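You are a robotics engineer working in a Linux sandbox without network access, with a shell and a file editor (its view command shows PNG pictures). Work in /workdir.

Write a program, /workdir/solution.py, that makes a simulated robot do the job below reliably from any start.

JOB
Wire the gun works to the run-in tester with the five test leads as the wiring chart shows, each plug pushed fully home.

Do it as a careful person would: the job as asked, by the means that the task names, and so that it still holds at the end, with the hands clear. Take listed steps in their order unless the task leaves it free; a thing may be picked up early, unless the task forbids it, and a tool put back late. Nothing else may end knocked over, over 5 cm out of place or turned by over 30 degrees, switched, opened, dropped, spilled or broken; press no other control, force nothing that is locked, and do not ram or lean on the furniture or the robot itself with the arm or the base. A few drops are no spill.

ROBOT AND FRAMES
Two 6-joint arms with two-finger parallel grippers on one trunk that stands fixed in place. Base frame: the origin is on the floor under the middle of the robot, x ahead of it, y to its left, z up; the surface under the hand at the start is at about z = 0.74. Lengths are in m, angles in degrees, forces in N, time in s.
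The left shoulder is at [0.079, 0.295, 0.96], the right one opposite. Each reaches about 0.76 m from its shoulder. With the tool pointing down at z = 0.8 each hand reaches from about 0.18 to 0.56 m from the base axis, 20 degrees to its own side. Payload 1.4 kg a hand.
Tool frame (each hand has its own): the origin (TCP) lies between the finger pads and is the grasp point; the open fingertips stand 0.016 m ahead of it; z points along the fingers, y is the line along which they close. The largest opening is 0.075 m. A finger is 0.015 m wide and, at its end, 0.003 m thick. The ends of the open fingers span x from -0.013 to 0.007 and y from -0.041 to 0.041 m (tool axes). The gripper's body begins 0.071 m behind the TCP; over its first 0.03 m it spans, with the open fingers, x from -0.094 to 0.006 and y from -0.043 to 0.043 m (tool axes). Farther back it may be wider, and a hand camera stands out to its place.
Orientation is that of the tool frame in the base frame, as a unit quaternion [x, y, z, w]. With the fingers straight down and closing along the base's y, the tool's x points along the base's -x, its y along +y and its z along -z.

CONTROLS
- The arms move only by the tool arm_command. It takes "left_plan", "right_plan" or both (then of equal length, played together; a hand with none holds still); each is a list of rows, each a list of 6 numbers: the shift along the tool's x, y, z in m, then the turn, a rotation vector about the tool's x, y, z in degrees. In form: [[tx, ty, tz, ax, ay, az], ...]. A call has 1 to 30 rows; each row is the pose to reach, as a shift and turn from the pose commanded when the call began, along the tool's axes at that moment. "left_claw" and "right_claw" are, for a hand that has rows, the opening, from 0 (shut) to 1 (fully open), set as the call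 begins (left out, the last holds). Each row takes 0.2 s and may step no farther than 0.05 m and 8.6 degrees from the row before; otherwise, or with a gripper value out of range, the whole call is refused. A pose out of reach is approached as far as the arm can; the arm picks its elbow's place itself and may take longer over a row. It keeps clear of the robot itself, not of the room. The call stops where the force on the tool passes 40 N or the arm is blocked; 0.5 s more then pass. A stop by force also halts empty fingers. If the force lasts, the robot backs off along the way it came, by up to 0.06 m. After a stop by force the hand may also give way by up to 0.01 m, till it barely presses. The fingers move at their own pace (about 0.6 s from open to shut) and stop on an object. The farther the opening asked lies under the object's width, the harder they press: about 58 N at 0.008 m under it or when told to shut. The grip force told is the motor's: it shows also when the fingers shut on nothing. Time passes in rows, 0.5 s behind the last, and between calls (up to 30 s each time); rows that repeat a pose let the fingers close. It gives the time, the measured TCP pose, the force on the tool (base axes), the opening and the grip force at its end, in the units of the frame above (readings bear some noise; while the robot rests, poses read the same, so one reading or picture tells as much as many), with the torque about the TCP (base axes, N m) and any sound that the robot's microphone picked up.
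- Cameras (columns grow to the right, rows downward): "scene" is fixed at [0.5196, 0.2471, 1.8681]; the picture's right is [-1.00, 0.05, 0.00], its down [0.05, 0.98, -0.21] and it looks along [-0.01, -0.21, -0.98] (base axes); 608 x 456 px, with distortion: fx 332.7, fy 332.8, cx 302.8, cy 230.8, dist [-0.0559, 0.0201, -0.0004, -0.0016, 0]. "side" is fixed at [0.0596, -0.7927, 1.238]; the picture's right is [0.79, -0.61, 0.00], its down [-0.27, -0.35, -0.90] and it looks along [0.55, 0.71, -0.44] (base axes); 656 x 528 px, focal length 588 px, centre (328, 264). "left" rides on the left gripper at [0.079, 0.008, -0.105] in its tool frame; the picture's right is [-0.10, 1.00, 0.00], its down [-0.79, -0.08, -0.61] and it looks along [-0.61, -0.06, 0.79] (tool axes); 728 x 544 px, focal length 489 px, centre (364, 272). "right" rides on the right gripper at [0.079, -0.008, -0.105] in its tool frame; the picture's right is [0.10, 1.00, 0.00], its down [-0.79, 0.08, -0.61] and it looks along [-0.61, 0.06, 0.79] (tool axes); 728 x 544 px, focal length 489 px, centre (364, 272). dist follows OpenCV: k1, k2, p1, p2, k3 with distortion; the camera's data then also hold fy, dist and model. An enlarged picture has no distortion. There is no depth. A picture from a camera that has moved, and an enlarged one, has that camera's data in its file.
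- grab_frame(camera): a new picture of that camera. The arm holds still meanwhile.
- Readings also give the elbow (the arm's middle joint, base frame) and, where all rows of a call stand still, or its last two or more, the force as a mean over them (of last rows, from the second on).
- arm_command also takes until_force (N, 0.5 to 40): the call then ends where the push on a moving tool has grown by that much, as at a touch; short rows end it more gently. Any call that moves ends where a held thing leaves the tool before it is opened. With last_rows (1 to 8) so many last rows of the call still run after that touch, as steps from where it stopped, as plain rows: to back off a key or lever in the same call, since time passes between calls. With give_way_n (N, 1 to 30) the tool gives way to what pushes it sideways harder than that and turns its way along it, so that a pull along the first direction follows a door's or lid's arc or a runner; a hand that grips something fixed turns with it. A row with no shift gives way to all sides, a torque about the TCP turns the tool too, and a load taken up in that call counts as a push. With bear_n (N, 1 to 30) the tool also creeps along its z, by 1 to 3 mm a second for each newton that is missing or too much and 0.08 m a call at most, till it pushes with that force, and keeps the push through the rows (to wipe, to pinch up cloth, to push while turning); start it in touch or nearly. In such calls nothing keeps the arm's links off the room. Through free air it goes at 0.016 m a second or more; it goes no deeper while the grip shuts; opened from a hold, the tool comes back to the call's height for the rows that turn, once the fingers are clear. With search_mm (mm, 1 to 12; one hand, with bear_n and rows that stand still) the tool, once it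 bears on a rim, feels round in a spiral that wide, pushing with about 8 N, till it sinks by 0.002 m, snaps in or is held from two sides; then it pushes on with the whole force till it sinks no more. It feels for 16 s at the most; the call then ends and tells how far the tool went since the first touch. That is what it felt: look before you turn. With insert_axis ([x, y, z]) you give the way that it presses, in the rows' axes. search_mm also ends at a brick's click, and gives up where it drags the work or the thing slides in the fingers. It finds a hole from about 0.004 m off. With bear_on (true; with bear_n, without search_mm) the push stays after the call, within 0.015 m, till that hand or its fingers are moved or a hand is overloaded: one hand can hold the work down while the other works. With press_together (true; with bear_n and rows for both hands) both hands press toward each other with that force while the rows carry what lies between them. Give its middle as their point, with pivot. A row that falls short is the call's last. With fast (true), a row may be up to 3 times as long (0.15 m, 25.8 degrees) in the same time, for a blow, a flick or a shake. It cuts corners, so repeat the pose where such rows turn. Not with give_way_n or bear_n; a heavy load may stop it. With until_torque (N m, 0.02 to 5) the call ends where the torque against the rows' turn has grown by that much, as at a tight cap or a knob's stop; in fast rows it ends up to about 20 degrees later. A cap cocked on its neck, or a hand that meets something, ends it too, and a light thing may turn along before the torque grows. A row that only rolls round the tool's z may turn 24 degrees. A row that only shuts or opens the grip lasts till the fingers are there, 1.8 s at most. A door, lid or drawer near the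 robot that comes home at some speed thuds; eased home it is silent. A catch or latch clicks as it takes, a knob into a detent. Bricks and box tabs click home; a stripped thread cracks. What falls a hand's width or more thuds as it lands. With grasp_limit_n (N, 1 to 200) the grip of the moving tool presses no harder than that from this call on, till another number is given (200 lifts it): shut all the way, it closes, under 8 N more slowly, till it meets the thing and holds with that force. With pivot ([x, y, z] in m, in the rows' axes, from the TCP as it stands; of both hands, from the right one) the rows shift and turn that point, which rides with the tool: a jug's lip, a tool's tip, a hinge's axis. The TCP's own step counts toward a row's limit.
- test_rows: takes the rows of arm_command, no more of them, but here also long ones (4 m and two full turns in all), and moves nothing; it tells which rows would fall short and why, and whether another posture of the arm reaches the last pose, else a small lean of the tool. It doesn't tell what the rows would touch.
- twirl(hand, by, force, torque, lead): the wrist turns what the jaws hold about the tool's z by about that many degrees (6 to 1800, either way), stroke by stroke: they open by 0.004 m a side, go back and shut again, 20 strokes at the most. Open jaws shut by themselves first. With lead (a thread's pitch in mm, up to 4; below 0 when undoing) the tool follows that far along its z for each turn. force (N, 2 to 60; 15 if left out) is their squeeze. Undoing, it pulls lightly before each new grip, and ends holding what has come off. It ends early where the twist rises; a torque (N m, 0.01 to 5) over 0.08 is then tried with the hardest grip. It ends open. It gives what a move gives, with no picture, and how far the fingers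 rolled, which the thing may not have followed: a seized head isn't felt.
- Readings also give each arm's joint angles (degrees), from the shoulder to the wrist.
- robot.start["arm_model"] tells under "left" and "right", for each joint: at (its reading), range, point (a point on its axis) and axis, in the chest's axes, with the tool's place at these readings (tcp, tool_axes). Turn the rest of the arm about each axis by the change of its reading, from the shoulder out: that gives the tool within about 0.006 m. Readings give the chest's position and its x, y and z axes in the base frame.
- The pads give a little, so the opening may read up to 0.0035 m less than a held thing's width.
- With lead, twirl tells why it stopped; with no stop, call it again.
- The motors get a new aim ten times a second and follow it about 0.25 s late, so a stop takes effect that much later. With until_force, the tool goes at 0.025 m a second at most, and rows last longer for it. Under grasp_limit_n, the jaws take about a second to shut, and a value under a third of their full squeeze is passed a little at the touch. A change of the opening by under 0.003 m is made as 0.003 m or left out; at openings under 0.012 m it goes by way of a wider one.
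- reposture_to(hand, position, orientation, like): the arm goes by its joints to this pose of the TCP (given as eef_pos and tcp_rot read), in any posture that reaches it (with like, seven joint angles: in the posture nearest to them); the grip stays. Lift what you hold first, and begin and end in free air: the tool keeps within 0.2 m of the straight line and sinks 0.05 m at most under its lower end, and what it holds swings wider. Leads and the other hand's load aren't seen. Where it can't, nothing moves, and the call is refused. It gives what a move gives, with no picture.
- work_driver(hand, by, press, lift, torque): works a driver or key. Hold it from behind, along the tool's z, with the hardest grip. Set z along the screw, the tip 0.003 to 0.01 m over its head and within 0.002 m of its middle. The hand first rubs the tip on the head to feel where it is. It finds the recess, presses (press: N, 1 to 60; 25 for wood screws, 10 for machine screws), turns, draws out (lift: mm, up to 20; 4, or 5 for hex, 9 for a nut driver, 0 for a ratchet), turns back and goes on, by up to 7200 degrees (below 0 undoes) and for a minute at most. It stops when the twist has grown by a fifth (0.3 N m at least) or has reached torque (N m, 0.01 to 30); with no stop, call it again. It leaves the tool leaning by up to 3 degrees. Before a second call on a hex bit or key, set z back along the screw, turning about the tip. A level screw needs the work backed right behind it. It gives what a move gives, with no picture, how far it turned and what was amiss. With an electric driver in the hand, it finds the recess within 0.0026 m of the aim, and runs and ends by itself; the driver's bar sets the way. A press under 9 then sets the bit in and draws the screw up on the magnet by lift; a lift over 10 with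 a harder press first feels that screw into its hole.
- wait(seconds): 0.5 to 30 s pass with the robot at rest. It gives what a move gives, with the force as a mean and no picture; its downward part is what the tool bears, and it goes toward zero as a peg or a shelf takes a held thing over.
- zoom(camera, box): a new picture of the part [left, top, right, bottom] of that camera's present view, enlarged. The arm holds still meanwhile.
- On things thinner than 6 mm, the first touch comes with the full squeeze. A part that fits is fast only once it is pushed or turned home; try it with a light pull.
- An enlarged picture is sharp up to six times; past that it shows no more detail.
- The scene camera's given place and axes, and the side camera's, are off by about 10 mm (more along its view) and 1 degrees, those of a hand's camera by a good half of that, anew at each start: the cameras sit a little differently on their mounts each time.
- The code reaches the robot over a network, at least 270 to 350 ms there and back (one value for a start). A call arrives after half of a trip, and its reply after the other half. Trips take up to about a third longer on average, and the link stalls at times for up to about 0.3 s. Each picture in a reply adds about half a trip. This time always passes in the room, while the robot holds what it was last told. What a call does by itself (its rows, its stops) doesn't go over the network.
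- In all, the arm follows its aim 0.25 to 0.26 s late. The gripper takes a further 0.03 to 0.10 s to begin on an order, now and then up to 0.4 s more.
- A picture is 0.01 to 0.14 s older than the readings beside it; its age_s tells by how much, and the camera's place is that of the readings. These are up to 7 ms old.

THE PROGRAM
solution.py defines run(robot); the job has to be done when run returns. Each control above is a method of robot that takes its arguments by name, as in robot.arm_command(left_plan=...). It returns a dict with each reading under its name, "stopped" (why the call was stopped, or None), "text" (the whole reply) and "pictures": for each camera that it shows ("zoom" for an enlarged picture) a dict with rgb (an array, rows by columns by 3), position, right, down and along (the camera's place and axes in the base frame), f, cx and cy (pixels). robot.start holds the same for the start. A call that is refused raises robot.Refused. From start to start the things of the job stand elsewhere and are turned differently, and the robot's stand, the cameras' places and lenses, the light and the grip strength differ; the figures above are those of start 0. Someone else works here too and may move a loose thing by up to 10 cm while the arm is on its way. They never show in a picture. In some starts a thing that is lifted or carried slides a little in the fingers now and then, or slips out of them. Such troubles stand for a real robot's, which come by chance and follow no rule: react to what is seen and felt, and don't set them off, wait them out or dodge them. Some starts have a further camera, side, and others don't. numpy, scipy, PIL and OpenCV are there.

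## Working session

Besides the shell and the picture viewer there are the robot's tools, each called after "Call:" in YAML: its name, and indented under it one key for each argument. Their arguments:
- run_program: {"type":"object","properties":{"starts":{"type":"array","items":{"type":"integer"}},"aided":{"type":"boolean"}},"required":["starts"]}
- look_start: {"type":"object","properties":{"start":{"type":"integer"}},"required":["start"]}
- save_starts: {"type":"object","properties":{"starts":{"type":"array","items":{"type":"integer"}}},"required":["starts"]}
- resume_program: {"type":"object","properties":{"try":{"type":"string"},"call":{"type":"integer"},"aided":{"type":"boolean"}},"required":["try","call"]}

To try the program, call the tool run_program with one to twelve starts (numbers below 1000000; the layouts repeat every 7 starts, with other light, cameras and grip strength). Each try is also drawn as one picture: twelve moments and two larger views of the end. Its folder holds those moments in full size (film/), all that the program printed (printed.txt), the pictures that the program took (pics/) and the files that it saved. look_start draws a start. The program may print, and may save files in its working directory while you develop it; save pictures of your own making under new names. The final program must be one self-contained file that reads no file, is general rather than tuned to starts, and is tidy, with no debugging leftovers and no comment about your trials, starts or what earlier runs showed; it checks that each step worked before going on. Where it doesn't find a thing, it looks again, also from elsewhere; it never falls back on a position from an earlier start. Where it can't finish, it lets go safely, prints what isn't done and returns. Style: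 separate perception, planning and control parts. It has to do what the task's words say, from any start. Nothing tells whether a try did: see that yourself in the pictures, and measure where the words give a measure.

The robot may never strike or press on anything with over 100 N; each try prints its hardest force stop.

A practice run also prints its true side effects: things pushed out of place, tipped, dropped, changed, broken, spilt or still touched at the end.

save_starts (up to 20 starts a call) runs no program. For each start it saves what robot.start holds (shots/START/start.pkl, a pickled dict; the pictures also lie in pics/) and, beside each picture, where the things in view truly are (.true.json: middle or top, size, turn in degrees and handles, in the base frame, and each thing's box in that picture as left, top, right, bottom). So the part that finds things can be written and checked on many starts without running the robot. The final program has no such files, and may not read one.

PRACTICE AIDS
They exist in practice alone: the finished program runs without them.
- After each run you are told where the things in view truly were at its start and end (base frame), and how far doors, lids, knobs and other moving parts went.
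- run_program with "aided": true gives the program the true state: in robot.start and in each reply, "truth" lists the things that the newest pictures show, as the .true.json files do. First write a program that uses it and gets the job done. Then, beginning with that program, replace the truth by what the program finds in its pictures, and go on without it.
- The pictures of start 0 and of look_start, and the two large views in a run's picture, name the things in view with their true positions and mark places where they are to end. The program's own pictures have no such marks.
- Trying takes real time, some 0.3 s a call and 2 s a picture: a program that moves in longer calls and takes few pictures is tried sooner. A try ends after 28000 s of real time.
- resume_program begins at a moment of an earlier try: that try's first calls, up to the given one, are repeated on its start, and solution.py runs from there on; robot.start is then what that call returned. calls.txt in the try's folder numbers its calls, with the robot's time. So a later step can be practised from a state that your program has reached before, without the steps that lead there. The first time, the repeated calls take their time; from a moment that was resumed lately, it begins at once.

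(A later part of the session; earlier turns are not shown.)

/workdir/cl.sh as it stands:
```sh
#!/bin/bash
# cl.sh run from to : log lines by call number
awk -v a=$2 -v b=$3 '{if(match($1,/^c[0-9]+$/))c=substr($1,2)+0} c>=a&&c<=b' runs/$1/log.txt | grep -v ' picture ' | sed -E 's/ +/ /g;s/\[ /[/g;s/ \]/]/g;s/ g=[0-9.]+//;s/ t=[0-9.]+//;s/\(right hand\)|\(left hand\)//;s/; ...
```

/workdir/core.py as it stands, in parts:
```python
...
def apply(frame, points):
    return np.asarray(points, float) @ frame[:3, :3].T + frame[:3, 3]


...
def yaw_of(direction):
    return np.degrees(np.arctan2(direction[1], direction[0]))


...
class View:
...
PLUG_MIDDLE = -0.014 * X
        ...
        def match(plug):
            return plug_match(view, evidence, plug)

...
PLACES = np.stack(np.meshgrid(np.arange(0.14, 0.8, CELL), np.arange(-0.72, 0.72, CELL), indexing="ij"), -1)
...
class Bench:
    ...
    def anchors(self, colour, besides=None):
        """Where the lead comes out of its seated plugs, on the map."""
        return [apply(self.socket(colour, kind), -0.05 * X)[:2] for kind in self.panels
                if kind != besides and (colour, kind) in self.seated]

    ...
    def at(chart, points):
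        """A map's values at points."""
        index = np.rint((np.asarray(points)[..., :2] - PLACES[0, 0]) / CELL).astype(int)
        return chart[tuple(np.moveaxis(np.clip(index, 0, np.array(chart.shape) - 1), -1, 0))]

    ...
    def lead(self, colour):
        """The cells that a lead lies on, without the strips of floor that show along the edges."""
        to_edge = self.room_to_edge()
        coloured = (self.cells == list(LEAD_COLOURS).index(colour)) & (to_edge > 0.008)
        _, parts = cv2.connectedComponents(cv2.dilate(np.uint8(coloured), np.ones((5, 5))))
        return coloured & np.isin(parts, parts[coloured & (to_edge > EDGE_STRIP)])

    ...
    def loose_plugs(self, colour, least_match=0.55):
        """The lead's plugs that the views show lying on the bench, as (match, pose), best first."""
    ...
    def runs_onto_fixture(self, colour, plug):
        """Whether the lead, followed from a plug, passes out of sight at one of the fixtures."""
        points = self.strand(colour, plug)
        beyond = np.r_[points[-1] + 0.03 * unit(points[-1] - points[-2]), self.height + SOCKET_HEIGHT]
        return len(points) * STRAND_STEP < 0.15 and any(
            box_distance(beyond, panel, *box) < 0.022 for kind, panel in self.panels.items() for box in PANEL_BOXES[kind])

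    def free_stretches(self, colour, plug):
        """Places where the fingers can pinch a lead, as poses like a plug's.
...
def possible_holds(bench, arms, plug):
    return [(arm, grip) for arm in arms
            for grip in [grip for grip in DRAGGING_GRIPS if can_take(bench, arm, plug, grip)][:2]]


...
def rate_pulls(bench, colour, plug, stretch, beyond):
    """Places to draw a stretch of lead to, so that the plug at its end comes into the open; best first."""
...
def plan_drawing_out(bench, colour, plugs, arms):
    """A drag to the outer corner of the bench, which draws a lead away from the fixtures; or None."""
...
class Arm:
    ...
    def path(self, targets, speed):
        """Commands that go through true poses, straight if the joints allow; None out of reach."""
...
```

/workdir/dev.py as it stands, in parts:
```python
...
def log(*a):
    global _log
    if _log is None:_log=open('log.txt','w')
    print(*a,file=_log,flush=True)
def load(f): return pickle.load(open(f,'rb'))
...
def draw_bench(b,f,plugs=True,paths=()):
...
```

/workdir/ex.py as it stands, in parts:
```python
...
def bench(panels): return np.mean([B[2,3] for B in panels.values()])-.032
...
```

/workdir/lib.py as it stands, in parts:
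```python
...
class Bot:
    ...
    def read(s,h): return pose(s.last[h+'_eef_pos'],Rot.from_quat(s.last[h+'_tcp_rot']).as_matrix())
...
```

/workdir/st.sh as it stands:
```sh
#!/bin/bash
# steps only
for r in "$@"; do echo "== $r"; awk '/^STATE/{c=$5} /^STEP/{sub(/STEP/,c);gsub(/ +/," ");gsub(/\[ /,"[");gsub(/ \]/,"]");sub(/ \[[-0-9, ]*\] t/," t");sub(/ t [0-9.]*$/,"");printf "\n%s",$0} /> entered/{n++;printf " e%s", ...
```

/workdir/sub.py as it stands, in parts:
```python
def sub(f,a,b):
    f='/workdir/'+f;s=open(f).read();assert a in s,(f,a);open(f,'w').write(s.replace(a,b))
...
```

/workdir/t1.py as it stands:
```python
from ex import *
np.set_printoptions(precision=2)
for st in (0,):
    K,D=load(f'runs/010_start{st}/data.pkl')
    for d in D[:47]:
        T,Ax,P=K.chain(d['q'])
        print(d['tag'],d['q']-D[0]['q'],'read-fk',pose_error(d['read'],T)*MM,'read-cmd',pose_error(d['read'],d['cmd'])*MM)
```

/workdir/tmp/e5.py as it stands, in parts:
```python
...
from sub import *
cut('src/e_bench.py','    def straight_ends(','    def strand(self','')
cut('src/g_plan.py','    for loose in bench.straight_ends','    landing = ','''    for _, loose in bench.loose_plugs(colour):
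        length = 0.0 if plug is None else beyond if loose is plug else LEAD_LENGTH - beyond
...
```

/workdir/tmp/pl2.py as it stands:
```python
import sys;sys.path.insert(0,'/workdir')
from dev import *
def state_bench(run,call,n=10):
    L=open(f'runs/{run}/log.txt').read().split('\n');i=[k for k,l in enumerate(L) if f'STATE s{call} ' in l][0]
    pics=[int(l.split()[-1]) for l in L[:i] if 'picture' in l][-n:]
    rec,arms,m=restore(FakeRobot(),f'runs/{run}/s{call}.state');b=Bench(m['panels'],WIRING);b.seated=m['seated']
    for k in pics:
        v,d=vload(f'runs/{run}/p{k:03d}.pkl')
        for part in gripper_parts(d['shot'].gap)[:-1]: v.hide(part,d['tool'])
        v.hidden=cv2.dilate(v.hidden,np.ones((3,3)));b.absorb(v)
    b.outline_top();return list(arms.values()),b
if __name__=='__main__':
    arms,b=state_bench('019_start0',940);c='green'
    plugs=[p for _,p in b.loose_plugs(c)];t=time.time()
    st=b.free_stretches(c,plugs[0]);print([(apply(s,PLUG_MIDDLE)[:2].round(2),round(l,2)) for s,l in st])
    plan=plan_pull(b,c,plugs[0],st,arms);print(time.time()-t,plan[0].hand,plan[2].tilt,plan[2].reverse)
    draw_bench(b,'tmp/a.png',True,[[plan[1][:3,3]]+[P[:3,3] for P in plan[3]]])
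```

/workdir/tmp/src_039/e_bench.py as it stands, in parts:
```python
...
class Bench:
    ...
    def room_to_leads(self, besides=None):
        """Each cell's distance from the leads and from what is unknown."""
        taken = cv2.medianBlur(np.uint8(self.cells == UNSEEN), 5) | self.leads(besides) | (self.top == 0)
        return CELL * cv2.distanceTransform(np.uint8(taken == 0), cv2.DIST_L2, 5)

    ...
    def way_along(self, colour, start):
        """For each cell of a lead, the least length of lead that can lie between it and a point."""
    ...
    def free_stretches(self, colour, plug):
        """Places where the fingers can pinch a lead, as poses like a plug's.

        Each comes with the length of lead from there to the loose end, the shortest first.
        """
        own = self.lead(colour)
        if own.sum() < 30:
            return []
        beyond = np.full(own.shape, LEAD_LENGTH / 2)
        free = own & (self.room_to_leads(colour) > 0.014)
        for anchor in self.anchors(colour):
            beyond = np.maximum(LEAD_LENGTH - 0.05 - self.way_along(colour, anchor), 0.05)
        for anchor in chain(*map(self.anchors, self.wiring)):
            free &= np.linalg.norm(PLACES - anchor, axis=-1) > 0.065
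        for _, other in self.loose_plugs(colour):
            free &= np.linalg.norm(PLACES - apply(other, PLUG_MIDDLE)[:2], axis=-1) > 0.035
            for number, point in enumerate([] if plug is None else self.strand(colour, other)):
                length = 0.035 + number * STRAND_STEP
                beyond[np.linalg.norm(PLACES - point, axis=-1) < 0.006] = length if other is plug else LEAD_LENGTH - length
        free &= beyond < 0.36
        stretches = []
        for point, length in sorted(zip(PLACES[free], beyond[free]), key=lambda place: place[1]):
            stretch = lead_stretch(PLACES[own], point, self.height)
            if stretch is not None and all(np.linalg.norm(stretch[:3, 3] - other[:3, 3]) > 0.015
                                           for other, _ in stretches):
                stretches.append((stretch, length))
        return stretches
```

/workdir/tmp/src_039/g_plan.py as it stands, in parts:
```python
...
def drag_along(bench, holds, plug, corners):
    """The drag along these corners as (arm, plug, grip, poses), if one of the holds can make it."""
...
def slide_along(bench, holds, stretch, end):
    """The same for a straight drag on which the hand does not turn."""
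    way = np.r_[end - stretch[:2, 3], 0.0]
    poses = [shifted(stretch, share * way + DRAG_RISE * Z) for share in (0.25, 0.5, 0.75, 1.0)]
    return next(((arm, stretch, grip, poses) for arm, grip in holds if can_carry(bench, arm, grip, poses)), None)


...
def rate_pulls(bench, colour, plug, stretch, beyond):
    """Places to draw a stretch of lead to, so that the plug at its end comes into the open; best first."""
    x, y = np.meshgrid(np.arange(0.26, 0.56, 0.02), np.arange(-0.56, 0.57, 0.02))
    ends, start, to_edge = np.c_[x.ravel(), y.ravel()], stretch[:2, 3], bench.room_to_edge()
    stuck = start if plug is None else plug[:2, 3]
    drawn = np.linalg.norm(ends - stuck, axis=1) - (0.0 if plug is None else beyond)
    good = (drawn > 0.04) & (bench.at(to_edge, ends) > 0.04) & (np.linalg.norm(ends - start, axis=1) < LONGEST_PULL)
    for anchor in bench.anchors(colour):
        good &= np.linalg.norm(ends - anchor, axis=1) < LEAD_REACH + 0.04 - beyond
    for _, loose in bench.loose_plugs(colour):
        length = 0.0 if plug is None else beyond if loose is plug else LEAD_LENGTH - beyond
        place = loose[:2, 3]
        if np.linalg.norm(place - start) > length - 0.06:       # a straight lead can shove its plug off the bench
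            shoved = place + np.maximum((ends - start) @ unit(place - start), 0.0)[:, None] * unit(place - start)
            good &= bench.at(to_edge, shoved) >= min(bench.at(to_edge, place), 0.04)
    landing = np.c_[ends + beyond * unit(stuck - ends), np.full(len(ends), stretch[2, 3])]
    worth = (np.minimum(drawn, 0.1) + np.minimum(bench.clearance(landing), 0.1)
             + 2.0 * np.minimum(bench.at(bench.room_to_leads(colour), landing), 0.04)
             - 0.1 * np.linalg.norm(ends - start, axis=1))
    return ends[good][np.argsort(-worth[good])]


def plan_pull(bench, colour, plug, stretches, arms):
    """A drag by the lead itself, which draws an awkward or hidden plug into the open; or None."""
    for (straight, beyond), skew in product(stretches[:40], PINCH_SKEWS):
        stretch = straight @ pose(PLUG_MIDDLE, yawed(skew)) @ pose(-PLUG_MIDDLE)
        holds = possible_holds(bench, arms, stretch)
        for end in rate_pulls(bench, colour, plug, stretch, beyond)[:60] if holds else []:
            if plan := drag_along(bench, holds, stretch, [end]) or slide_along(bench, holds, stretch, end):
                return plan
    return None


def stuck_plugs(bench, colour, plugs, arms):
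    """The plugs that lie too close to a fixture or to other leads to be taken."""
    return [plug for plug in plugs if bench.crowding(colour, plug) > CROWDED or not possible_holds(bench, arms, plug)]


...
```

View /workdir/tmp/a.png

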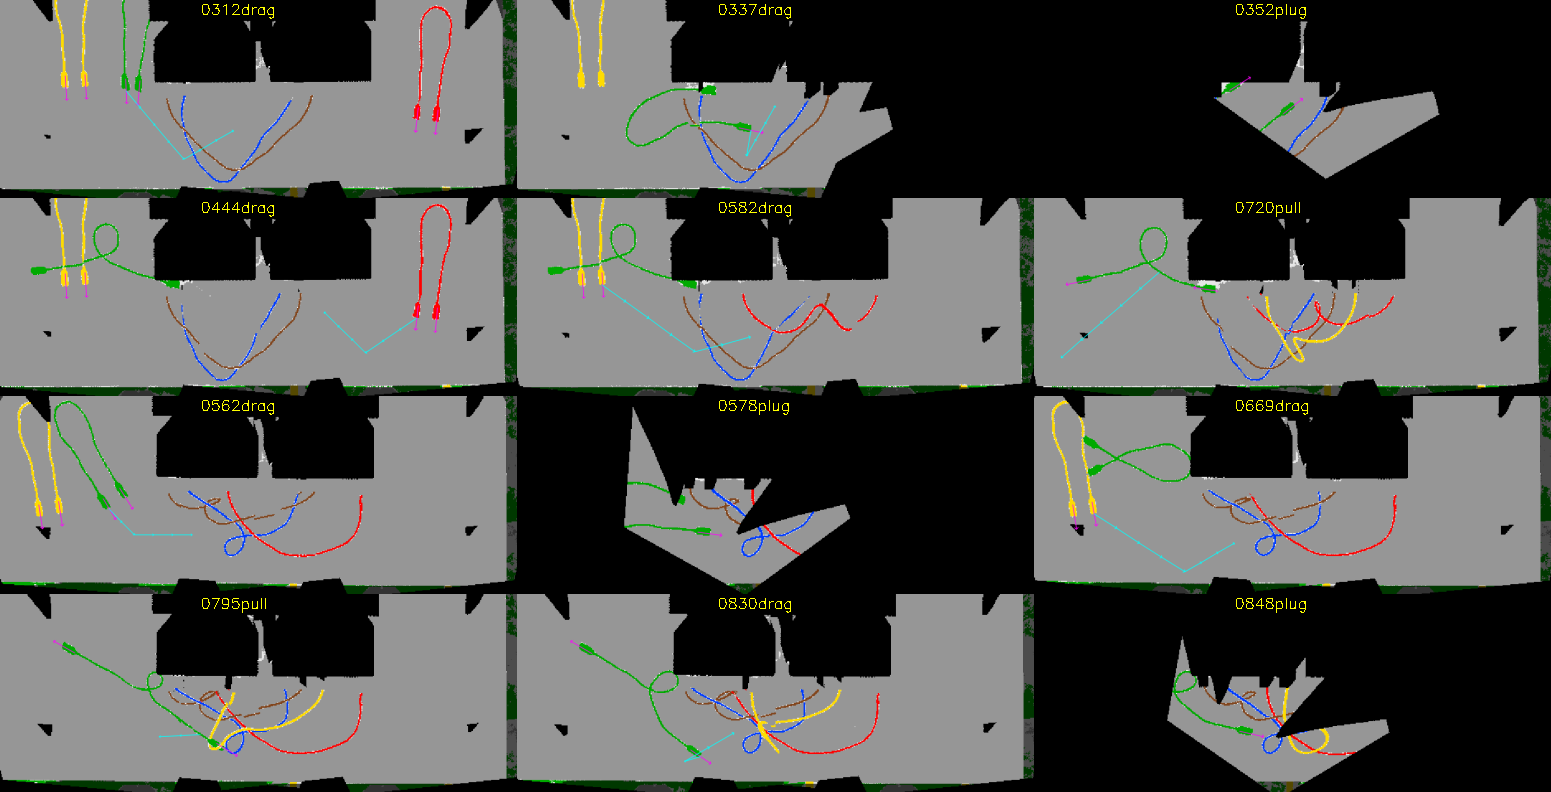

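```bash
cd /workdir; for r in 039_start130 039_start132; do echo $r; grep -E "stopped in" runs/$r/log.txt | sed -E 's/ +/ /g' | cut -c1-330; done; W=150 ./cl.sh 039_start130 294 312; cat tmp/t1.py; grep -c "STEP pull" runs/03[5-9]_*/log.txt | grep -v ":0" | tr '\n' ' '
```

```text
039_start130
 c746 t=1382.3 l n=2 [0.3213 0.2647 0.7541] [19. 32.2 0. ] e=[-14.3 0.7 7.3 1. 2.3 -1.7] F=[ 0.3 -0.3 1.6] gap=0.0132 g=52.5 || stopped in row 1 (left hand): the force on the tool passed its limit at 50 N (the readings are from after the stop); the commanded pose is now the measured one
 c757 t=1398.9 l n=16 [ 0.4533 -0.1477 0.7928] [ -1.2 35.8 -20.1] e=[13.2 3.5 12.2 -5.5 -2.6 1.1] F=[ 0.2 -0.8 0.1] gap=0.0132 g=0.1 || stopped in row 7 (left hand): the held thing left the tool; the commanded pose is now the measured one
 c801 t=1487.3 r n=23 [ 0.4463 -0.2006 0.7848] [-0. 30.8 5.1] e=[-3.7 -2.7 1.8 4.9 2.5 0.5] F=[ 1. 1.2 -2.4] gap=0.0132 g=51.8 || stopped in row 10 (right hand): the arm was blocked; the commanded pose is now the measured one
039_start132
 c399 t=719.3 r n=20 [ 0.5461 -0.3558 0.7763] [-39.7 2.9 0.3] e=[ 33.3 133.2 -1.2 5.6 -0. -92.1] F=[11.8 -1. -2.5] gap=0.003 g=53.8 {'until_force': 14.0} || stopped in row 4 (right hand): the force on the tool changed by as much as was asked; the commanded pose now lies on the row's line, as far along as the tool got
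 c400 t=721.6 r n=18 [ 0.5405 -0.3808 0.7766] [-28. 2.3 0.2] e=[ 28.2 107.4 -1.1 4.6 0.6 -80.4] F=[ 2.8 -0.8 -0.5] gap=0.003 g=53.2 {'until_force': 14.0} || stopped in row 5 (right hand): the force on the tool changed by as much as was asked; the commanded pose now lies on the row's line, as far along as the tool got
 c401 t=725.4 r n=17 [ 0.5306 -0.4326 0.7817] [-1.2 2.9 -0.1] e=[ 19.6 54.4 3.9 2.8 -0.3 -53.7] F=[-2.2 0.6 0.3] gap=0.003 g=52.6 {'until_force': 14.0} || stopped in row 9 (right hand): the force on the tool changed by as much as was asked; the commanded pose now lies on the row's line, as far along as the tool got
 c402 t=727.5 r n=11 [ 0.5258 -0.4417 0.7745] [8.7 2.8 0.4] e=[ 15.5 45.1 -3.4 2.6 0.1 -43.8] F=[-1.8 1.8 0. ] gap=0.003 g=53.1 {'until_force': 14.0} || stopped in row 5 (right hand): the force on the tool changed by as much as was asked; the commanded pose now lies on the row's line, as far along as the tool got
 c635 t=1146.2 l n=14 [0.4395 0.1203 0.7868] [ 1.3 39.9 1.3] e=[42. -4.8 6.3 1.6 -7.2 2. ] F=[ 3. -0.3 -0.8] gap=0.0129 g=53.1 || stopped in row 3 (left hand): the force on the tool passed its limit at 48 N (the readings are from after the stop); the commanded pose is now the measured one
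 c640 t=1183.0 l n=21 [0.6117 0.4606 1.259 ] [18.6 84.1 0.4] e=[ -4.4 -19.7 -23.1 -0.8 3.5 -1.2] F=[-6.3 -2.5 -6.3] gap=0.0129 g=53.1 {'until_force': 14.0} || stopped in row 20 (left hand): the force on the tool changed by as much as was asked; the commanded pose now lies on the row's line, as far along as the tool got
 c641 t=1184.7 l n=3 [0.6144 0.4668 1.2631] [19.4 85.6 0.3] e=[ -2. -13.5 -18.9 -0.5 2.1 -0.5] F=[2.2 1.8 1.1] gap=0.0129 g=53.4 {'until_force': 14.0} || stopped in row 2 (left hand): the force on the tool changed by as much as was asked; the commanded pose now lies on the row's line, as far along as the tool got
STATE s294 at call 294
STEP drag brown right [.228 -.381] -127 False 3 -> [0.31 -0.06] [-118, -97, -80, -73, -69] t 527.3
 c295 r n=23 [.237 -.368 .819] [-127. 2.8 0.2] e=[-0.3 -0.4 11.5 -0. -0.3 0.] F=[-1.8 1.5 0.5] gap=.049 || REACH: row 22 (row 22: the arm would meet t
 c297 r n=3 [.237 -.368 .812] [-127. 2.8 0.2] e=[1. 1.5 33.7 -0. -0.3 -0.4] F=[0.1 0.6 0.2] gap=.027 || None || REACH: row 1 (row 1: the arm would mee
PRINT Trying again, as the right hand was stopped on its way.
 c298 r n=2 [.237 -.368 .812] [-127. 2.8 0.2] e=[0. 0.1 0. 0. 0. 0.] F=[0.9 0.7 1.1] gap=.027 
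 c299 r n=4 [0.217 -.367 .850] [-127. 2.9 0.] e=[-0.9 0.8 -1.3 -0. 0.2 -0.2] F=[0.4 1.3 -0.9] gap=.027 
 c300 r n=22 [.261 -.417 .940] [-0.4 -9.9 0.2] e=[1.6 2.3 0.2 0.1 -0.1 -0.3] F=[-1. 0.2 -1.] gap=.074 
 c302 r n=5 [.373 -.478 .969] [-0.1 0.1 -0.4] e=[3.3 0.5 -0.2 -0.5 -0.1 -0.2] F=[2.6 -1.9 1.3] gap=0.0 
 c304 r n=5 [0.448 -0.401 .961] [0. 7.6 -0.2] e=[-1.7 -0.7 2. -0.3 0.4 0.1] F=[-9.4 1.1 -4.2] gap=.074 
 c306 r n=8 [0.381 -.160 .973] [0.3 -0. 0.2] e=[1.2 0.3 3.5 0.1 -0. 0.4] F=[-0.9 -1.9 -0.4] gap=0.0 
 c308 r n=5 [.281 -.100 .941] [-0.1 -10.4 -0.3] e=[1.4 -0.3 1.2 -0.4 0.4 -0.] F=[5.7 2.3 0.7] gap=.074 
STATE s309 at call 309
STEP drag brown right [.228 -.381] -127 True 3 -> [0.29 -0.02] [-144, -167, 166, 141, 115, 117] t 554.0
 c310 r n=14 [.238 -.370 0.809] [53.1 2.7 -0.1] e=[1. -0.7 0.7 -0.4 0.1 -0.1] F=[0.6 -0.3 0.5] gap=.049 
 c312 r n=3 [0.238 -.369 .779] [52.9 2.5 0.1] e=[0.6 -1.1 1.5 -0.4 0.4 -0.1] F=[-2.6 -1. 3.] gap=.028 
import sys;sys.path.insert(0,'/workdir/tmp')
from pl2 import *
ims=[]
for run,call,c in (('038_start118',553,'brown'),('038_start118',589,'brown')):
    arms,b=state_bench(run,call);t=time.time()
    m=load(f'runs/{run}/s{call}.state')[3];b.top,b.floor=m['top'],m['floor']
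    plugs=[p for _,p in b.loose_plugs(c)]
    print(run,call,[(p[:2,3].round(3),round(yaw_of(p[:,0]))) for p in plugs],'hangs',b.hangs_over(c))
    st=stuck_plugs(b,c,plugs,arms) or plugs or [None]
    plan=plan_pull(b,c,st[0],b.free_stretches(c,st[0]),arms);print('   ',round(time.time()-t,1),plan and (plan[1][:2,3],plan[0].hand,plan[2].tilt,plan[2].reverse,plan[3][-1][:2,3]))
    draw_bench(b,'tmp/a.png',True,[[plan[1][:3,3]]+[P[:3,3] for P in plan[3]]] if plan else [])
    ims.append(cv2.resize(cv2.imread('tmp/a.png')[40:,30:-30],None,fx=.55,fy=.55,interpolation=cv2.INTER_AREA))
runs/037_start112/log.txt:1 runs/038_start113/log.txt:2 runs/038_start114/log.txt:8 runs/038_start117/log.txt:2 runs/038_start118/log.txt:3 runs/038_start119/log.txt:1 runs/038_start120/log.txt:9 runs/038_start121/log.txt:1 runs/038_start123/log.txt:1 runs/039_start126/log.txt:2 runs/039_start127/log.txt:4 runs/039_start128/log.txt:4 runs/039_start129/log.txt:4 runs/039_start130/log.txt:1 runs/039_start132/log.txt:3 runs/039_start133/log.txt:1 runs/039_start135/log.txt:3 
```

```bash
cd /workdir; W=190 ./cl.sh 039_start130 735 760; echo ....; W=190 ./cl.sh 039_start132 626 640; ./st.sh 039_start130 | tail -8 | cut -c1-330
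```

```text
 c736 l n=3 [0.321 .266 .784] [19.5 33.3 -0.1] e=[1.4 -0.2 5.6 -0.1 -0.3 0.1] F=[-0.7 0.5 1.9] gap=.027 
 > zoom 0.93 [1.6 -0.7 -0.4 0.1 -1. 0.2]
 c738 l n=3 [.320 .266 .760] [19.4 33.2 -0.1] e=[-0.2 0.7 5.1 -0.1 -0.5 -0.1] F=[0.2 -0.3 0.5] gap=.027 
 c739 l n=3 [.318 .267 .754] [19.8 32.8 0.3] e=[-3.2 1.2 5.6 0.2 -0.2 -0.] F=[-4.5 0.6 9.6] gap=.027 
 c740 l n=3 [0.319 .267 0.754] [19.6 32.7 0.5] e=[-5.2 1.8 5.9 0.5 0.2 -0.1] F=[-6.2 0.4 12.5] gap=.027 
 c741 l n=3 [.319 .267 .753] [19.4 32.8 0.4] e=[-7.1 2.5 6.1 0.7 0.5 -0.3] F=[-6.7 0. 14.5] gap=.027 
 > zoom 0.93 [1.1 -0.3 -0.2 0.3 0.6 0.1]
 c743 l n=3 [0.319 .267 .753] [19.3 32.7 0.6] e=[-10.9 3. 6.5 1.1 1. -0.7] F=[-9.8 1.3 18.1] gap=.027 
 c744 l n=3 [.319 .267 .753] [19.4 32.3 0.6] e=[-13.6 3.2 6.6 1.4 1.8 -1.] F=[-12. -0.1 23.4] gap=.027 
 c745 l n=3 [.319 .267 .753] [19.5 32.4 0.6] e=[-16.3 3.4 6.6 1.6 2.4 -1.2] F=[-13.4 0.7 26.3] gap=.027 
 c746 l n=2 [.321 .264 .754] [19. 32.2 0.] e=[-14.3 0.7 7.3 1. 2.3 -1.7] F=[0.3 -0.3 1.6] gap=.013 || stopped in row 1 : the force on the tool passed its limit at 50 N (the readings are from
 > grasp [2.2 1.9 -0.4 0.4 -1.2 0.8]
 > zoom 0.37 [0.2 -0.1 0.6 -0. -0.1 0.3]
 c748 l n=19 [.389 -.148 .799] [-0.2 32.3 -15.] e=[4.5 1.3 4.4 -0. -0.5 0.3] F=[-0.9 1.1 1.5] gap=.013 
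 c749 l n=3 [.409 -.151 .791] [-0.3 32.3 -15.1] e=[2.4 -0.1 2.6 -0.2 -0.5 0.4] F=[-2. 2.9 0.8] gap=.013 
 > panel 122 [-0.3 -0.1 0.4 0. 0.4 0.1]
 c751 l n=3 [.413 -.148 .788] [-0.7 31.5 -14.9] e=[1.4 0.6 1.9 0. -0.3 0.2] F=[-2. 1.9 -0.2] gap=.013 
 > tip [-16.1 2.5 4.4 0.1 0.2 -0.2]
 > panel 112 [-0.1 -0.5 0.4 -0. -0.2 0.1]
 > zoom 0.3 [0.1 -0.3 -1.5 0. 1. 0.8]
 c754 l n=3 [.420 -.148 .788] [-1.3 32.4 -14.9] e=[1. 0.9 3. -0. 0.2 0.1] F=[-0.4 -1. 0.7] gap=.013 
 > tip [-9.6 2.1 3.7 0.1 0.5 -0.1]
 c755 l n=3 [.426 -.150 .785] [-1.4 32.9 -15.3] e=[0.3 0.4 2.8 -0.3 0.1 0.1] F=[-0.5 -0.3 0.3] gap=.013 
 > tip [-3.7 0.2 0.8 -0.3 -0. 0.]
 c756 l n=3 [.433 -.150 .784] [-1.3 33.2 -15.] e=[1. 0.5 2.8 -0.4 -0.2 0.2] F=[-1.8 2. -1.] gap=.013 
 > tip [3.7 0.5 0. -0.1 -0.3 0.1]
 c757 l n=16 [.453 -.147 .792] [-1.2 35.8 -20.1] e=[13.2 3.5 12.2 -5.5 -2.6 1.1] F=[0.2 -0.8 0.1] gap=.013 || stopped in row 7 : the held thing left the tool
 > pressed 8.0 [24.1 2.9 10.8 -5.1 -2.6 1.]
 > zoom 0.03 [0.6 -0.1 -0.4 -0.1 0.6 -0.3]
 > panel 136 [0.7 0.2 0.5 0. -0.4 0.2]
 > entered [23.9 1.9 10.2 -5.1 -2.1 0.5]
 c760 l n=20 [.457 -.144 .797] [-0.9 35.2 -20.4] e=[1.1 3.2 4.9 -0.3 0.6 0.1] F=[-2. 2.3 -1.2] gap=.013 
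 > pressed 15.0 [28.7 5.8 14.7 -5.5 -1.5 0.7]
....
 c626 r n=11 [.270 -.460 0.95] [0.5 -0.3 0.] e=[0.8 -1.9 0. -0.1 0.2 0.4] F=[-0.5 0.8 -0.2] gap=.074 
 c627 l n=13 [.426 .122 .824] [-0.3 33.8 0.1] e=[1.9 -1. 5.5 0.1 -0.9 0.2] F=[-0.5 0.3 0.6] gap=.028 
 > panel 238 [-0.3 -0.1 -0.2 0.1 -0. 0.]
 c629 l n=3 [.433 .123 .793] [-0.7 32.6 0.2] e=[-0.2 1.4 2.8 0.3 -0.5 0.3] F=[-1.8 0.5 0.6] gap=.028 
 c630 l n=3 [.443 .121 .784] [-0.5 32.8 0.2] e=[-0.9 0.7 3.6 0.5 -0.3 0.5] F=[-1.5 -0.3 0.2] gap=.028 
 c631 l n=2 [.444 .122 .784] [-0.2 32.9 0.3] e=[-0.1 1.4 3.5 0.6 -0.4 0.7] F=[-0.6 0.4 1.8] gap=.012 
 > grasp [-0. 0.2 -0.6 44.7 -0.3 -0.4]
 c632 l n=14 [.442 .120 .783] [-0. 34.5 -1.4] e=[9.7 -1. 3. -1.1 -1.9 0.9] F=[1.6 1.4 0.7] gap=.012 
 > pressed 0.0 [12.2 -2.3 0.5 -1.4 -1.7 0.6]
 c633 l n=14 [.440 .121 .785] [0.7 36.4 -1.9] e=[19.5 -1.9 4.4 -1.6 -3.8 1.5] F=[7.9 -0.5 -1.9] gap=.012 
 > pressed 0.0 [10.9 -1.1 3.2 -1.9 -3.6 1.3]
 c634 l n=14 [0.438 .121 .786] [0.9 38.3 -2.5] e=[28.6 -3. 5.7 -2.2 -5.7 1.8] F=[13. -1.3 -7.8] gap=.012 
 > pressed 0.0 [8.3 -1.2 5.8 -2.5 -5.6 1.7]
 c635 l n=14 [.439 .120 .786] [1.3 39.9 1.3] e=[42. -4.8 6.3 1.6 -7.2 2.] F=[3. -0.3 -0.8] gap=.012 || stopped in row 3 : the force on the tool passed its limit at 48 N (the readings are fro
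 > pressed 0.0 [10. -1.3 7.6 1.4 -7.1 1.8]
 c636 l n=14 [.437 0.12 .785] [1.8 41.1 -0.4] e=[10.2 -0.4 -0.9 -1.7 -1.2 0.6] F=[7.7 -0.2 -1.7] gap=.012 
 > pressed 0.0 [8.3 -1.4 7.5 -0.3 -8.4 2.5]
 c637 l n=14 [.412 0.122 0.789] [1.2 39.8 1.2] e=[-3.7 0.2 1.9 -0.1 0.3 -0.] F=[-1.1 1. 0.9] gap=.012 || heard: pop
 > pressed 0.0 heard: pop [-17.2 0.3 9.6 1.3 -7. 1.7]
 c638 l n=3 [.392 .123 .783] [0.8 39. 1.9] e=[-4.3 1.6 -1.7 0.5 1.1 -0.4] F=[1.3 -0.5 -0.9] gap=.012 
 c639 l n=3 [0.387 .126 .805] [0.7 38.2 2.5] e=[-5.4 2.5 -2.4 0.6 0.8 -0.1] F=[3.3 -2.7 -3.8] gap=.012 
 c640 l n=21 [.611 .460 1.259] [18.6 84.1 0.4] e=[-4.4 -19.7 -23.1 -0.8 3.5 -1.2] F=[-6.3 -2.5 -6.3] gap=.012 {'until_force': 14.0} || stopped in row 20 : the force on the tool changed by as
545 IN red R [.33 -.09] 84 tester P8 e11.7 P15! g0.6
592 drag yellow L [.47 .52] 143 r3 -> [.51 0.3]
617 drag yellow L [.49 .56] 141 f3 -> [.43 .28]
642 drag yellow L [.40 .28] 166 r22 -> [.49 .48]
657 IN yellow L [.48 .48] 100 tester P8 e10.6 P15! g0.5
709 pull yellow L [.35 .25] 179 r12 -> [.26 .32]
733 IN yellow L [.34 .27] 20 gun P8 e23.9 P15 P18 P21 P25 g-5.9 P15! g-0.3 g0.1 g0.1 g-0.3 g-1.5 P15 P18 P21 P25 g0.3 g0.1 g-0.8 g0. g0.3 g0.2 g0.1
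END []
```

```bash
cd /workdir; cp -r src tmp/src_039b; python - <<'EOF'
from sub import *
f='src/g_plan.py'
sub(f,'''    landing = np.c_[ends + beyond''','''    if not bench.anchors(colour):           # and one that is loose at both ends slides along as a whole
        slid = PLACES[bench.lead(colour)][::5] + (ends - start)[:, None]
        good &= (bench.at(to_edge, slid) < 0.01).mean(1) < 0.03
    landing = np.c_[ends + beyond''')
sub(f,'''            if plan := drag_along(bench, holds, stretch, [end]) or slide_along(bench, holds, stretch, end):
                return plan''','''            turning = drag_along(bench, holds, stretch, [end]) if bench.anchors(colour) else None
            if plan := turning or slide_along(bench, holds, stretch, end):
                return plan''')
EOF
./build.sh; cat > tmp/t12.py <<'EOF'
import sys,glob;sys.path.insert(0,'/workdir/tmp')
from pl2 import *
ims=[]
for f in sorted(glob.glob('runs/03[89]_*/log.txt')):
    run=f.split('/')[1];L=open(f).read().split('\n')
    for i,l in enumerate(L):
        if l.startswith('STEP pull'):
            call=int(L[i-1].split()[-1]);c=l.split()[2];m=load(f'runs/{run}/s{call}.state')[3]
            if any(cc==c for cc,_ in m['seated']): continue
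            arms,b=state_bench(run,call);t=time.time()
            if 'top' in m: b.top,b.floor=m['top'],m.get('floor',b.floor)
            plugs=[p for _,p in b.loose_plugs(c)]
            st=stuck_plugs(b,c,plugs,arms) or plugs or [None]
            plan=plan_pull(b,c,st[0],b.free_stretches(c,st[0]),arms)
            print(run,call,c,' '.join(l.split()[4:6]),'->',l.split('->')[1].split(']')[0],'| new',round(time.time()-t,1),plan and (plan[1][:2,3].round(2),plan[0].hand,plan[2].tilt,plan[3][-1][:2,3].round(2)),flush=True)
            draw_bench(b,'tmp/a.png',True,[[plan[1][:3,3]]+[P[:3,3] for P in plan[3]]] if plan else [])
            im=cv2.resize(cv2.imread('tmp/a.png')[:,30:-30],None,fx=.42,fy=.42,interpolation=cv2.INTER_AREA);cv2.putText(im,f'{run[-3:]} {call} {c}',(130,14),0,.45,(0,255,255),1);ims.append(im)
while len(ims)%4:ims.append(ims[0]*0)
cv2.imwrite('tmp/a.png',np.vstack([np.hstack(ims[i:i+4]) for i in range(0,len(ims),4)]))
EOF
export OMP_NUM_THREADS=1; timeout 570 python tmp/t12.py
```

```text
038_start113 200 blue [0.3641 0.3567] ->  [0.3  0.44 | new 1.4 (array([0.36, 0.36]), 'left', 3, array([0.3 , 0.44]))
038_start114 406 red [ 0.5752 ->  [ 0.54 -0.3  | new 1.9 (array([ 0.54, -0.52]), 'right', 22, array([ 0.54, -0.42]))
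038_start114 443 red [ 0.3842 ->  [ 0.32 -0.32 | new 1.5 (array([ 0.38, -0.2 ]), 'right', 12, array([ 0.32, -0.32]))
038_start114 1285 green [0.4064 0.2656] ->  [0.26 0.46 | new 2.5 (array([0.43, 0.3 ]), 'left', 3, array([0.38, 0.4 ]))
038_start117 763 red [0.3327 0.011 ->  [ 0.34 -0.12 | new 1.4 (array([0.33, 0.01]), 'left', 3, array([ 0.26, -0.08]))
038_start117 797 red [ 0.3391 ->  [ 0.32 -0.12 | new 1.4 (array([ 0.34, -0.  ]), 'left', 3, array([0.32, 0.22]))
038_start118 589 brown [ 0.5854 ->  [ 0.26 -0.56 | new 8.6 None
038_start118 623 brown [ 0.6002 ->  [ 0.26 -0.56 | new 9.9 None
038_start119 564 green [0.6115 0.3156] ->  [0.26 0.56 | new 3.7 (array([0.61, 0.32]), 'left', 33, array([0.56, 0.56]))
038_start120 571 yellow [0.3952 0.4768] ->  [0.5  0.54 | new 1.8 (array([0.4 , 0.48]), 'left', 3, array([0.48, 0.36]))
038_start120 754 green [0.4433 0.4574] ->  [0.56 0.4  | new 2.0 (array([0.44, 0.46]), 'left', 12, array([0.56, 0.4 ]))
038_start120 780 green [0.4719 0.4559] ->  [0.56 0.34 | new 1.9 (array([0.44, 0.46]), 'left', 12, array([0.56, 0.4 ]))
038_start120 939 green [0.4491 0.4376] ->  [0.54 0.36 | new 1.9 (array([0.45, 0.44]), 'left', 3, array([0.54, 0.36]))
038_start120 965 green [0.4599 0.428 ->  [0.54 0.34 | new 2.0 (array([0.45, 0.44]), 'left', 3, array([0.54, 0.36]))
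038_start121 533 red [ 0.5853 ->  [ 0.56 -0.32 | new 1.9 (array([ 0.55, -0.52]), 'right', 22, array([ 0.54, -0.42]))
039_start126 366 green [0.462 0.2842] ->  [0.48 0.42 | new 2.1 (array([0.46, 0.28]), 'left', -8, array([0.3 , 0.34]))
039_start126 392 green [0.472 0.2962] ->  [0.44 0.44 | new 2.0 (array([0.46, 0.28]), 'left', -8, array([0.3 , 0.34]))
039_start127 674 green [0.4391 0.4309] ->  [0.3 0.1 | new 1.5 (array([0.44, 0.43]), 'left', 3, array([0.3, 0.1]))
039_start127 700 green [0.4506 0.4153] ->  [0.32 0.08 | new 1.4 (array([0.44, 0.43]), 'left', 3, array([0.3, 0.1]))
039_start127 726 green [0.4602 0.4321] ->  [0.34 0.1  | new 1.4 (array([0.44, 0.43]), 'left', 3, array([0.32, 0.1 ]))
039_start128 356 red [ 0.5468 ->  [ 0.56 -0.42 | new 1.9 (array([ 0.55, -0.52]), 'right', 22, array([ 0.56, -0.42]))
039_start128 391 red [ 0.5373 ->  [ 0.54 -0.42 | new 1.8 (array([ 0.54, -0.52]), 'right', 3, array([ 0.54, -0.42]))
039_start128 657 green [0.6139 0.3011] ->  [0.48 0.56 | new 3.3 (array([0.61, 0.3 ]), 'left', 33, array([0.48, 0.56]))
039_start128 693 green [0.4337 0.2855] ->  [0.4 0.4 | new 1.9 (array([0.43, 0.29]), 'left', 3, array([0.4, 0.4]))
039_start132 390 brown [ 0.5449 ->  [ 0.5 -0.5 | new 2.6 (array([ 0.54, -0.31]), 'right', 3, array([ 0.5 , -0.44]))
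039_start132 429 brown [ 0.4008 ->  [ 0.4  -0.44 | new 1.5 (array([ 0.4, -0.3]), 'right', 3, array([ 0.5 , -0.36]))
039_start132 795 green [0.3265 0.1413] ->  [0.32 0.24 | new 1.8 (array([0.33, 0.14]), 'left', 3, array([0.32, 0.24]))
039_start133 720 green [0.4875 0.3221] ->  [0.28 0.56 | new 7.2 None
039_start135 584 green [0.489 0.2611] ->  [0.44 0.42 | new 2.1 (array([0.49, 0.26]), 'left', -8, array([0.44, 0.42]))
```

View /workdir/tmp/a.png

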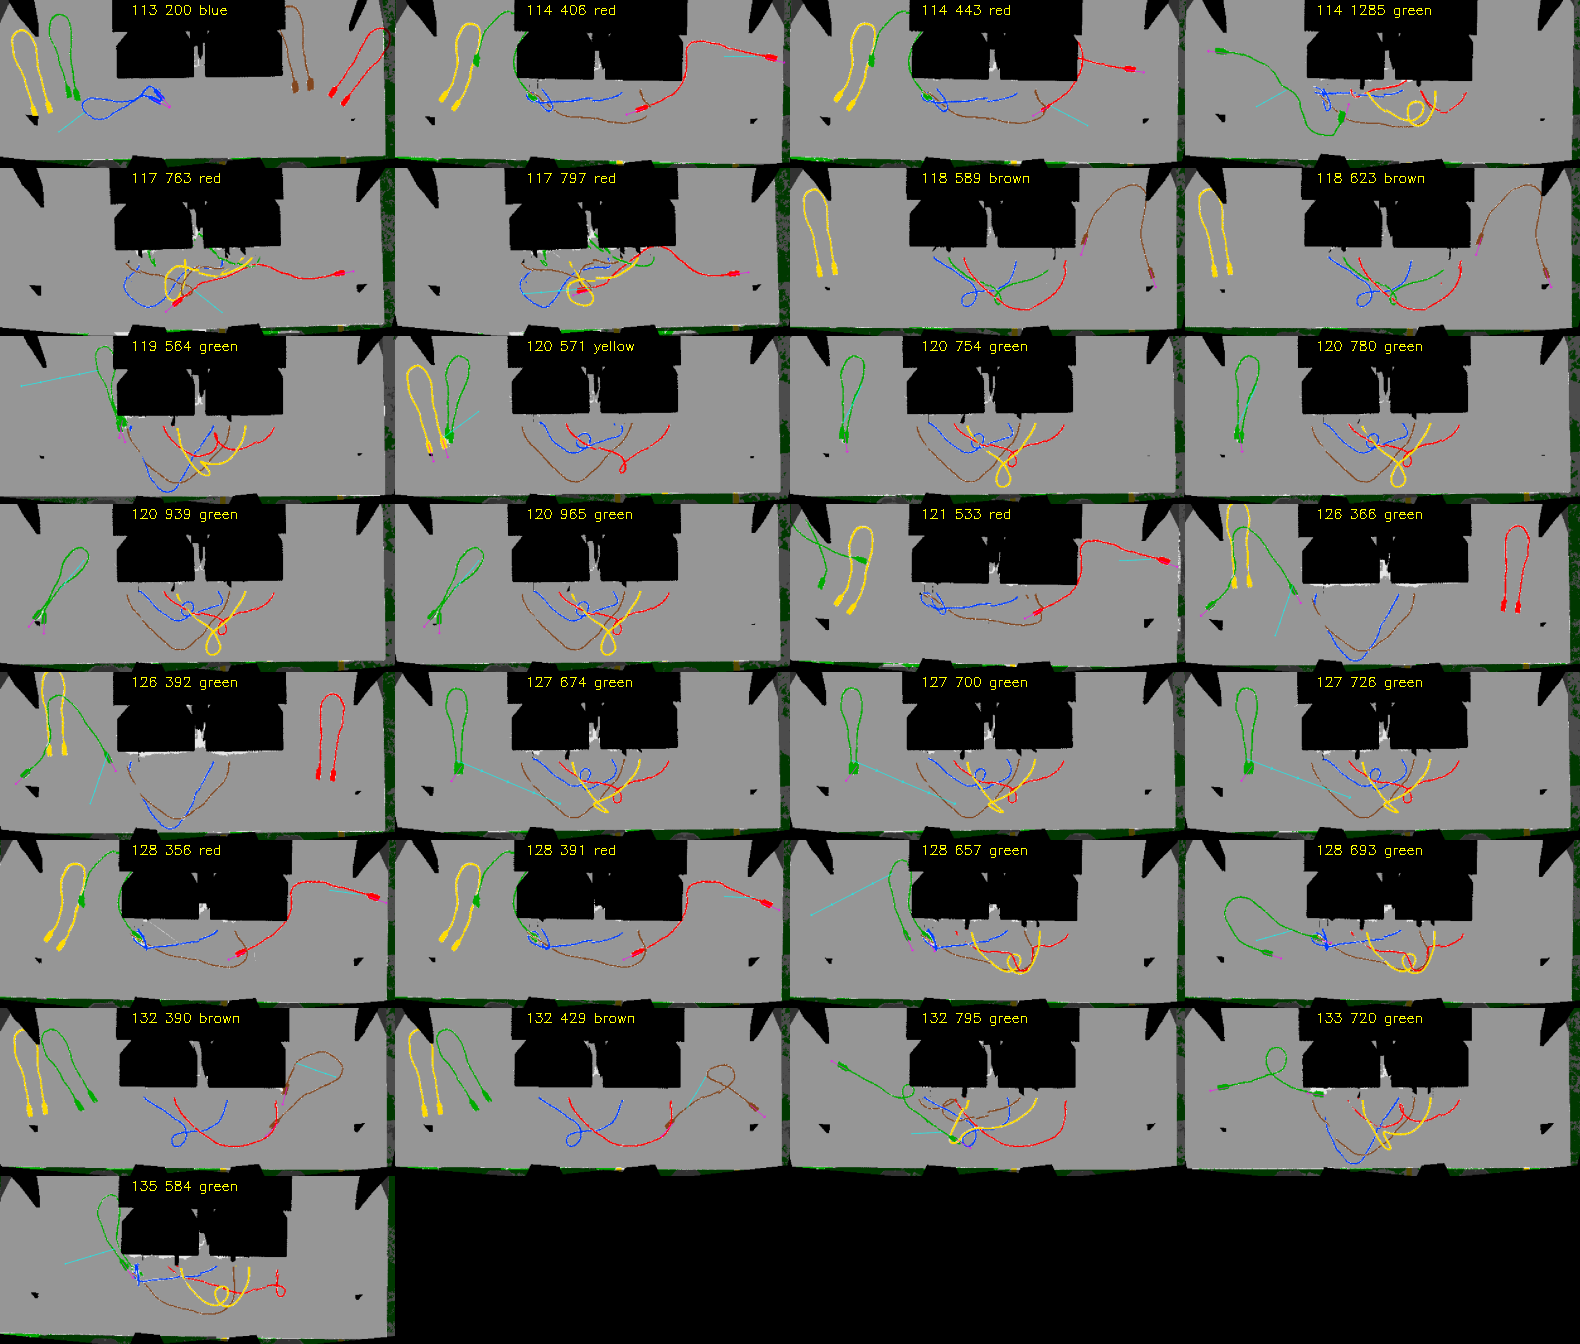

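```bash
cd /workdir; cat > tmp/t13.py <<'EOF'
import sys,glob;sys.path.insert(0,'/workdir/tmp')
from pl2 import *
for run,call,c in (('039_start133',720,'green'),('038_start118',589,'brown')):
    m=load(f'runs/{run}/s{call}.state')[3];arms,b=state_bench(run,call)
    if 'top' in m: b.top,b.floor=m['top'],m.get('floor',b.floor)
    plugs=[p for _,p in b.loose_plugs(c)];st=stuck_plugs(b,c,plugs,arms)
    print(run,[(p[:2,3].round(2),round(yaw_of(p[:,0]))) for p in plugs],'stuck',[p[:2,3].round(2) for p in st],'draped',[b.runs_onto_fixture(c,p) for p in plugs])
    p=(st or plugs or [None])[0]
    for s,l in b.free_stretches(c,p)[:14]:
        print('  ',s[:2,3].round(2),round(l,2),len(possible_holds(b,arms,s)),len(rate_pulls(b,c,p,s,l)),rate_pulls(b,c,p,s,l)[:3].round(2).tolist())
    plan=plan_drawing_out(b,c,[q for q in plugs if not any(q is o for o in st)],arms);print(plan and (plan[1][:2,3],plan[3][-1][:2,3]))
EOF
export OMP_NUM_THREADS=1; python tmp/t13.py
```

```text
039_start133 [(array([0.46, 0.52]), 102), (array([0.45, 0.21]), 81)] stuck [array([0.45, 0.21])] draped [False, False]
   [0.59 0.34] 0.24 0 0 []
   [0.59 0.33] 0.25 0 0 []
   [0.57 0.3 ] 0.26 1 0 []
   [0.46 0.28] 0.26 1 0 []
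   [0.47 0.3 ] 0.26 1 0 []
   [0.48 0.31] 0.26 2 0 []
   [0.49 0.32] 0.26 2 0 []
   [0.5  0.33] 0.26 2 0 []
   [0.51 0.35] 0.26 2 0 []
   [0.53 0.36] 0.26 2 0 []
   [0.57 0.37] 0.26 2 0 []
   [0.54 0.37] 0.26 2 0 []
   [0.59 0.36] 0.26 0 0 []
   [0.55 0.3 ] 0.27 0 0 []
(array([0.4626, 0.5188]), array([0.37, 0.56]))
038_start118 [(array([ 0.47, -0.31]), 162), (array([ 0.37, -0.53]), -162)] stuck [array([ 0.47, -0.31])] draped [False, False]
   [ 0.51 -0.32] 0.06 0 160 [[0.36, -0.38], [0.36, -0.36], [0.4, -0.08]]
   [ 0.52 -0.32] 0.07 0 123 [[0.4, -0.08], [0.38, -0.06], [0.38, -0.08]]
   [ 0.54 -0.33] 0.09 0 102 [[0.38, -0.06], [0.4, -0.06], [0.38, -0.04]]
   [ 0.55 -0.33] 0.11 0 84 [[0.4, -0.04], [0.4, -0.06], [0.4, -0.08]]
   [ 0.57 -0.34] 0.12 0 65 [[0.42, -0.04], [0.42, -0.06], [0.42, -0.08]]
   [ 0.58 -0.35] 0.14 0 47 [[0.44, -0.06], [0.44, -0.04], [0.44, -0.08]]
   [ 0.59 -0.36] 0.15 0 32 [[0.54, -0.06], [0.46, -0.06], [0.56, -0.06]]
   [ 0.6  -0.37] 0.17 0 19 [[0.54, -0.04], [0.54, -0.02], [0.56, -0.04]]
   [ 0.62 -0.38] 0.18 0 11 [[0.56, -0.04], [0.54, -0.04], [0.52, -0.04]]
   [ 0.63 -0.39] 0.2 0 5 [[0.56, -0.04], [0.56, -0.06], [0.54, -0.06]]
   [ 0.64 -0.4 ] 0.22 0 2 [[0.56, -0.06], [0.54, -0.06]]
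   [ 0.66 -0.48] 0.24 0 0 []
   [ 0.65 -0.42] 0.24 0 0 []
   [ 0.66 -0.43] 0.25 0 0 []
None
```

```bash
cd /workdir; python - <<'EOF'
from sub import *
f='src/e_bench.py'
sub(f,'''        free = own & (self.room_to_leads(colour) > 0.014)
        for anchor in self.anchors(colour):
''','''        free = own & (self.room_to_leads(colour) > 0.014)
        if plug is not None:
            beyond = self.way_along(colour, apply(plug, PLUG_MIDDLE)[:2]) + 0.02
        for anchor in self.anchors(colour):
''')
EOF
./build.sh; export OMP_NUM_THREADS=1; timeout 570 python tmp/t12.py | cut -c1-170 | grep -E "start(118|119|126|127|128|132|133|135|114)"; python - <<'EOF'
import re,glob,numpy as np
# force z in steers: free air vs near the table
F=[];T=[]
for f in glob.glob('/workdir/runs/039_*/log.txt'):
    for l in open(f):
        m=re.match(r'\s+c\d+ t=\S+ \w n=(\d+) \[([^\]]*)\] \[[^\]]*\] e=\[([^\]]*)\] F=\[([^\]]*)\] gap=(\S+)',l)
        if m and int(m[1])==3:
            p=np.array(m[2].split(),float);Fz=float(m[4].split()[2]);g=float(m[5])
            (F if p[2]>0.762 else T).append(Fz)
for n,a in (('air',F),('table',T)):
    a=np.array(a);print(n,len(a),np.percentile(a,[1,50,90,99,99.9,100]).round(1),(a>8).sum(),(a>12).sum(),(a>20).sum())
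EOF
```

```text
038_start114 406 red [ 0.5752 ->  [ 0.54 -0.3  | new 1.6 (array([ 0.54, -0.52]), 'right', 22, array([ 0.54, -0.42]))
038_start114 443 red [ 0.3842 ->  [ 0.32 -0.32 | new 1.3 (array([ 0.38, -0.2 ]), 'right', 12, array([ 0.32, -0.32]))
038_start114 1285 green [0.4064 0.2656] ->  [0.26 0.46 | new 1.4 (array([0.31, 0.14]), 'left', 3, array([0.26, 0.24]))
038_start118 589 brown [ 0.5854 ->  [ 0.26 -0.56 | new 7.4 None
038_start118 623 brown [ 0.6002 ->  [ 0.26 -0.56 | new 8.1 None
038_start119 564 green [0.6115 0.3156] ->  [0.26 0.56 | new 1.9 (array([0.56, 0.28]), 'left', 12, array([0.52, 0.52]))
039_start126 366 green [0.462 0.2842] ->  [0.48 0.42 | new 1.9 (array([0.46, 0.28]), 'left', -8, array([0.3 , 0.34]))
039_start126 392 green [0.472 0.2962] ->  [0.44 0.44 | new 1.9 (array([0.46, 0.28]), 'left', -8, array([0.3 , 0.34]))
039_start127 674 green [0.4391 0.4309] ->  [0.3 0.1 | new 1.3 (array([0.44, 0.43]), 'left', 12, array([0.56, 0.4 ]))
039_start127 700 green [0.4506 0.4153] ->  [0.32 0.08 | new 1.2 (array([0.44, 0.43]), 'left', 12, array([0.56, 0.38]))
039_start127 726 green [0.4602 0.4321] ->  [0.34 0.1  | new 1.2 (array([0.44, 0.43]), 'left', 12, array([0.56, 0.38]))
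039_start128 356 red [ 0.5468 ->  [ 0.56 -0.42 | new 1.8 (array([ 0.55, -0.52]), 'right', 22, array([ 0.56, -0.42]))
039_start128 391 red [ 0.5373 ->  [ 0.54 -0.42 | new 1.6 (array([ 0.54, -0.52]), 'right', 3, array([ 0.54, -0.42]))
039_start128 657 green [0.6139 0.3011] ->  [0.48 0.56 | new 2.7 (array([0.61, 0.3 ]), 'left', 33, array([0.48, 0.56]))
039_start128 693 green [0.4337 0.2855] ->  [0.4 0.4 | new 1.5 (array([0.43, 0.29]), 'left', 3, array([0.4, 0.4]))
039_start132 390 brown [ 0.5449 ->  [ 0.5 -0.5 | new 2.1 (array([ 0.54, -0.31]), 'right', 3, array([ 0.5 , -0.44]))
039_start132 429 brown [ 0.4008 ->  [ 0.4  -0.44 | new 1.3 (array([ 0.4, -0.3]), 'right', 3, array([ 0.5 , -0.36]))
039_start132 795 green [0.3265 0.1413] ->  [0.32 0.24 | new 1.5 (array([0.33, 0.14]), 'left', 3, array([0.32, 0.24]))
039_start133 720 green [0.4875 0.3221] ->  [0.28 0.56 | new 1.6 (array([0.46, 0.28]), 'left', -8, array([0.3 , 0.38]))
039_start135 584 green [0.489 0.2611] ->  [0.44 0.42 | new 1.7 (array([0.49, 0.26]), 'left', -8, array([0.44, 0.42]))
air 1473 [-2.5  0.3  1.3  2.7 11.6 13.9] 4 1 0
table 563 [-1.   1.2  3.8 10.4 24.7 26.3] 10 5 2
```

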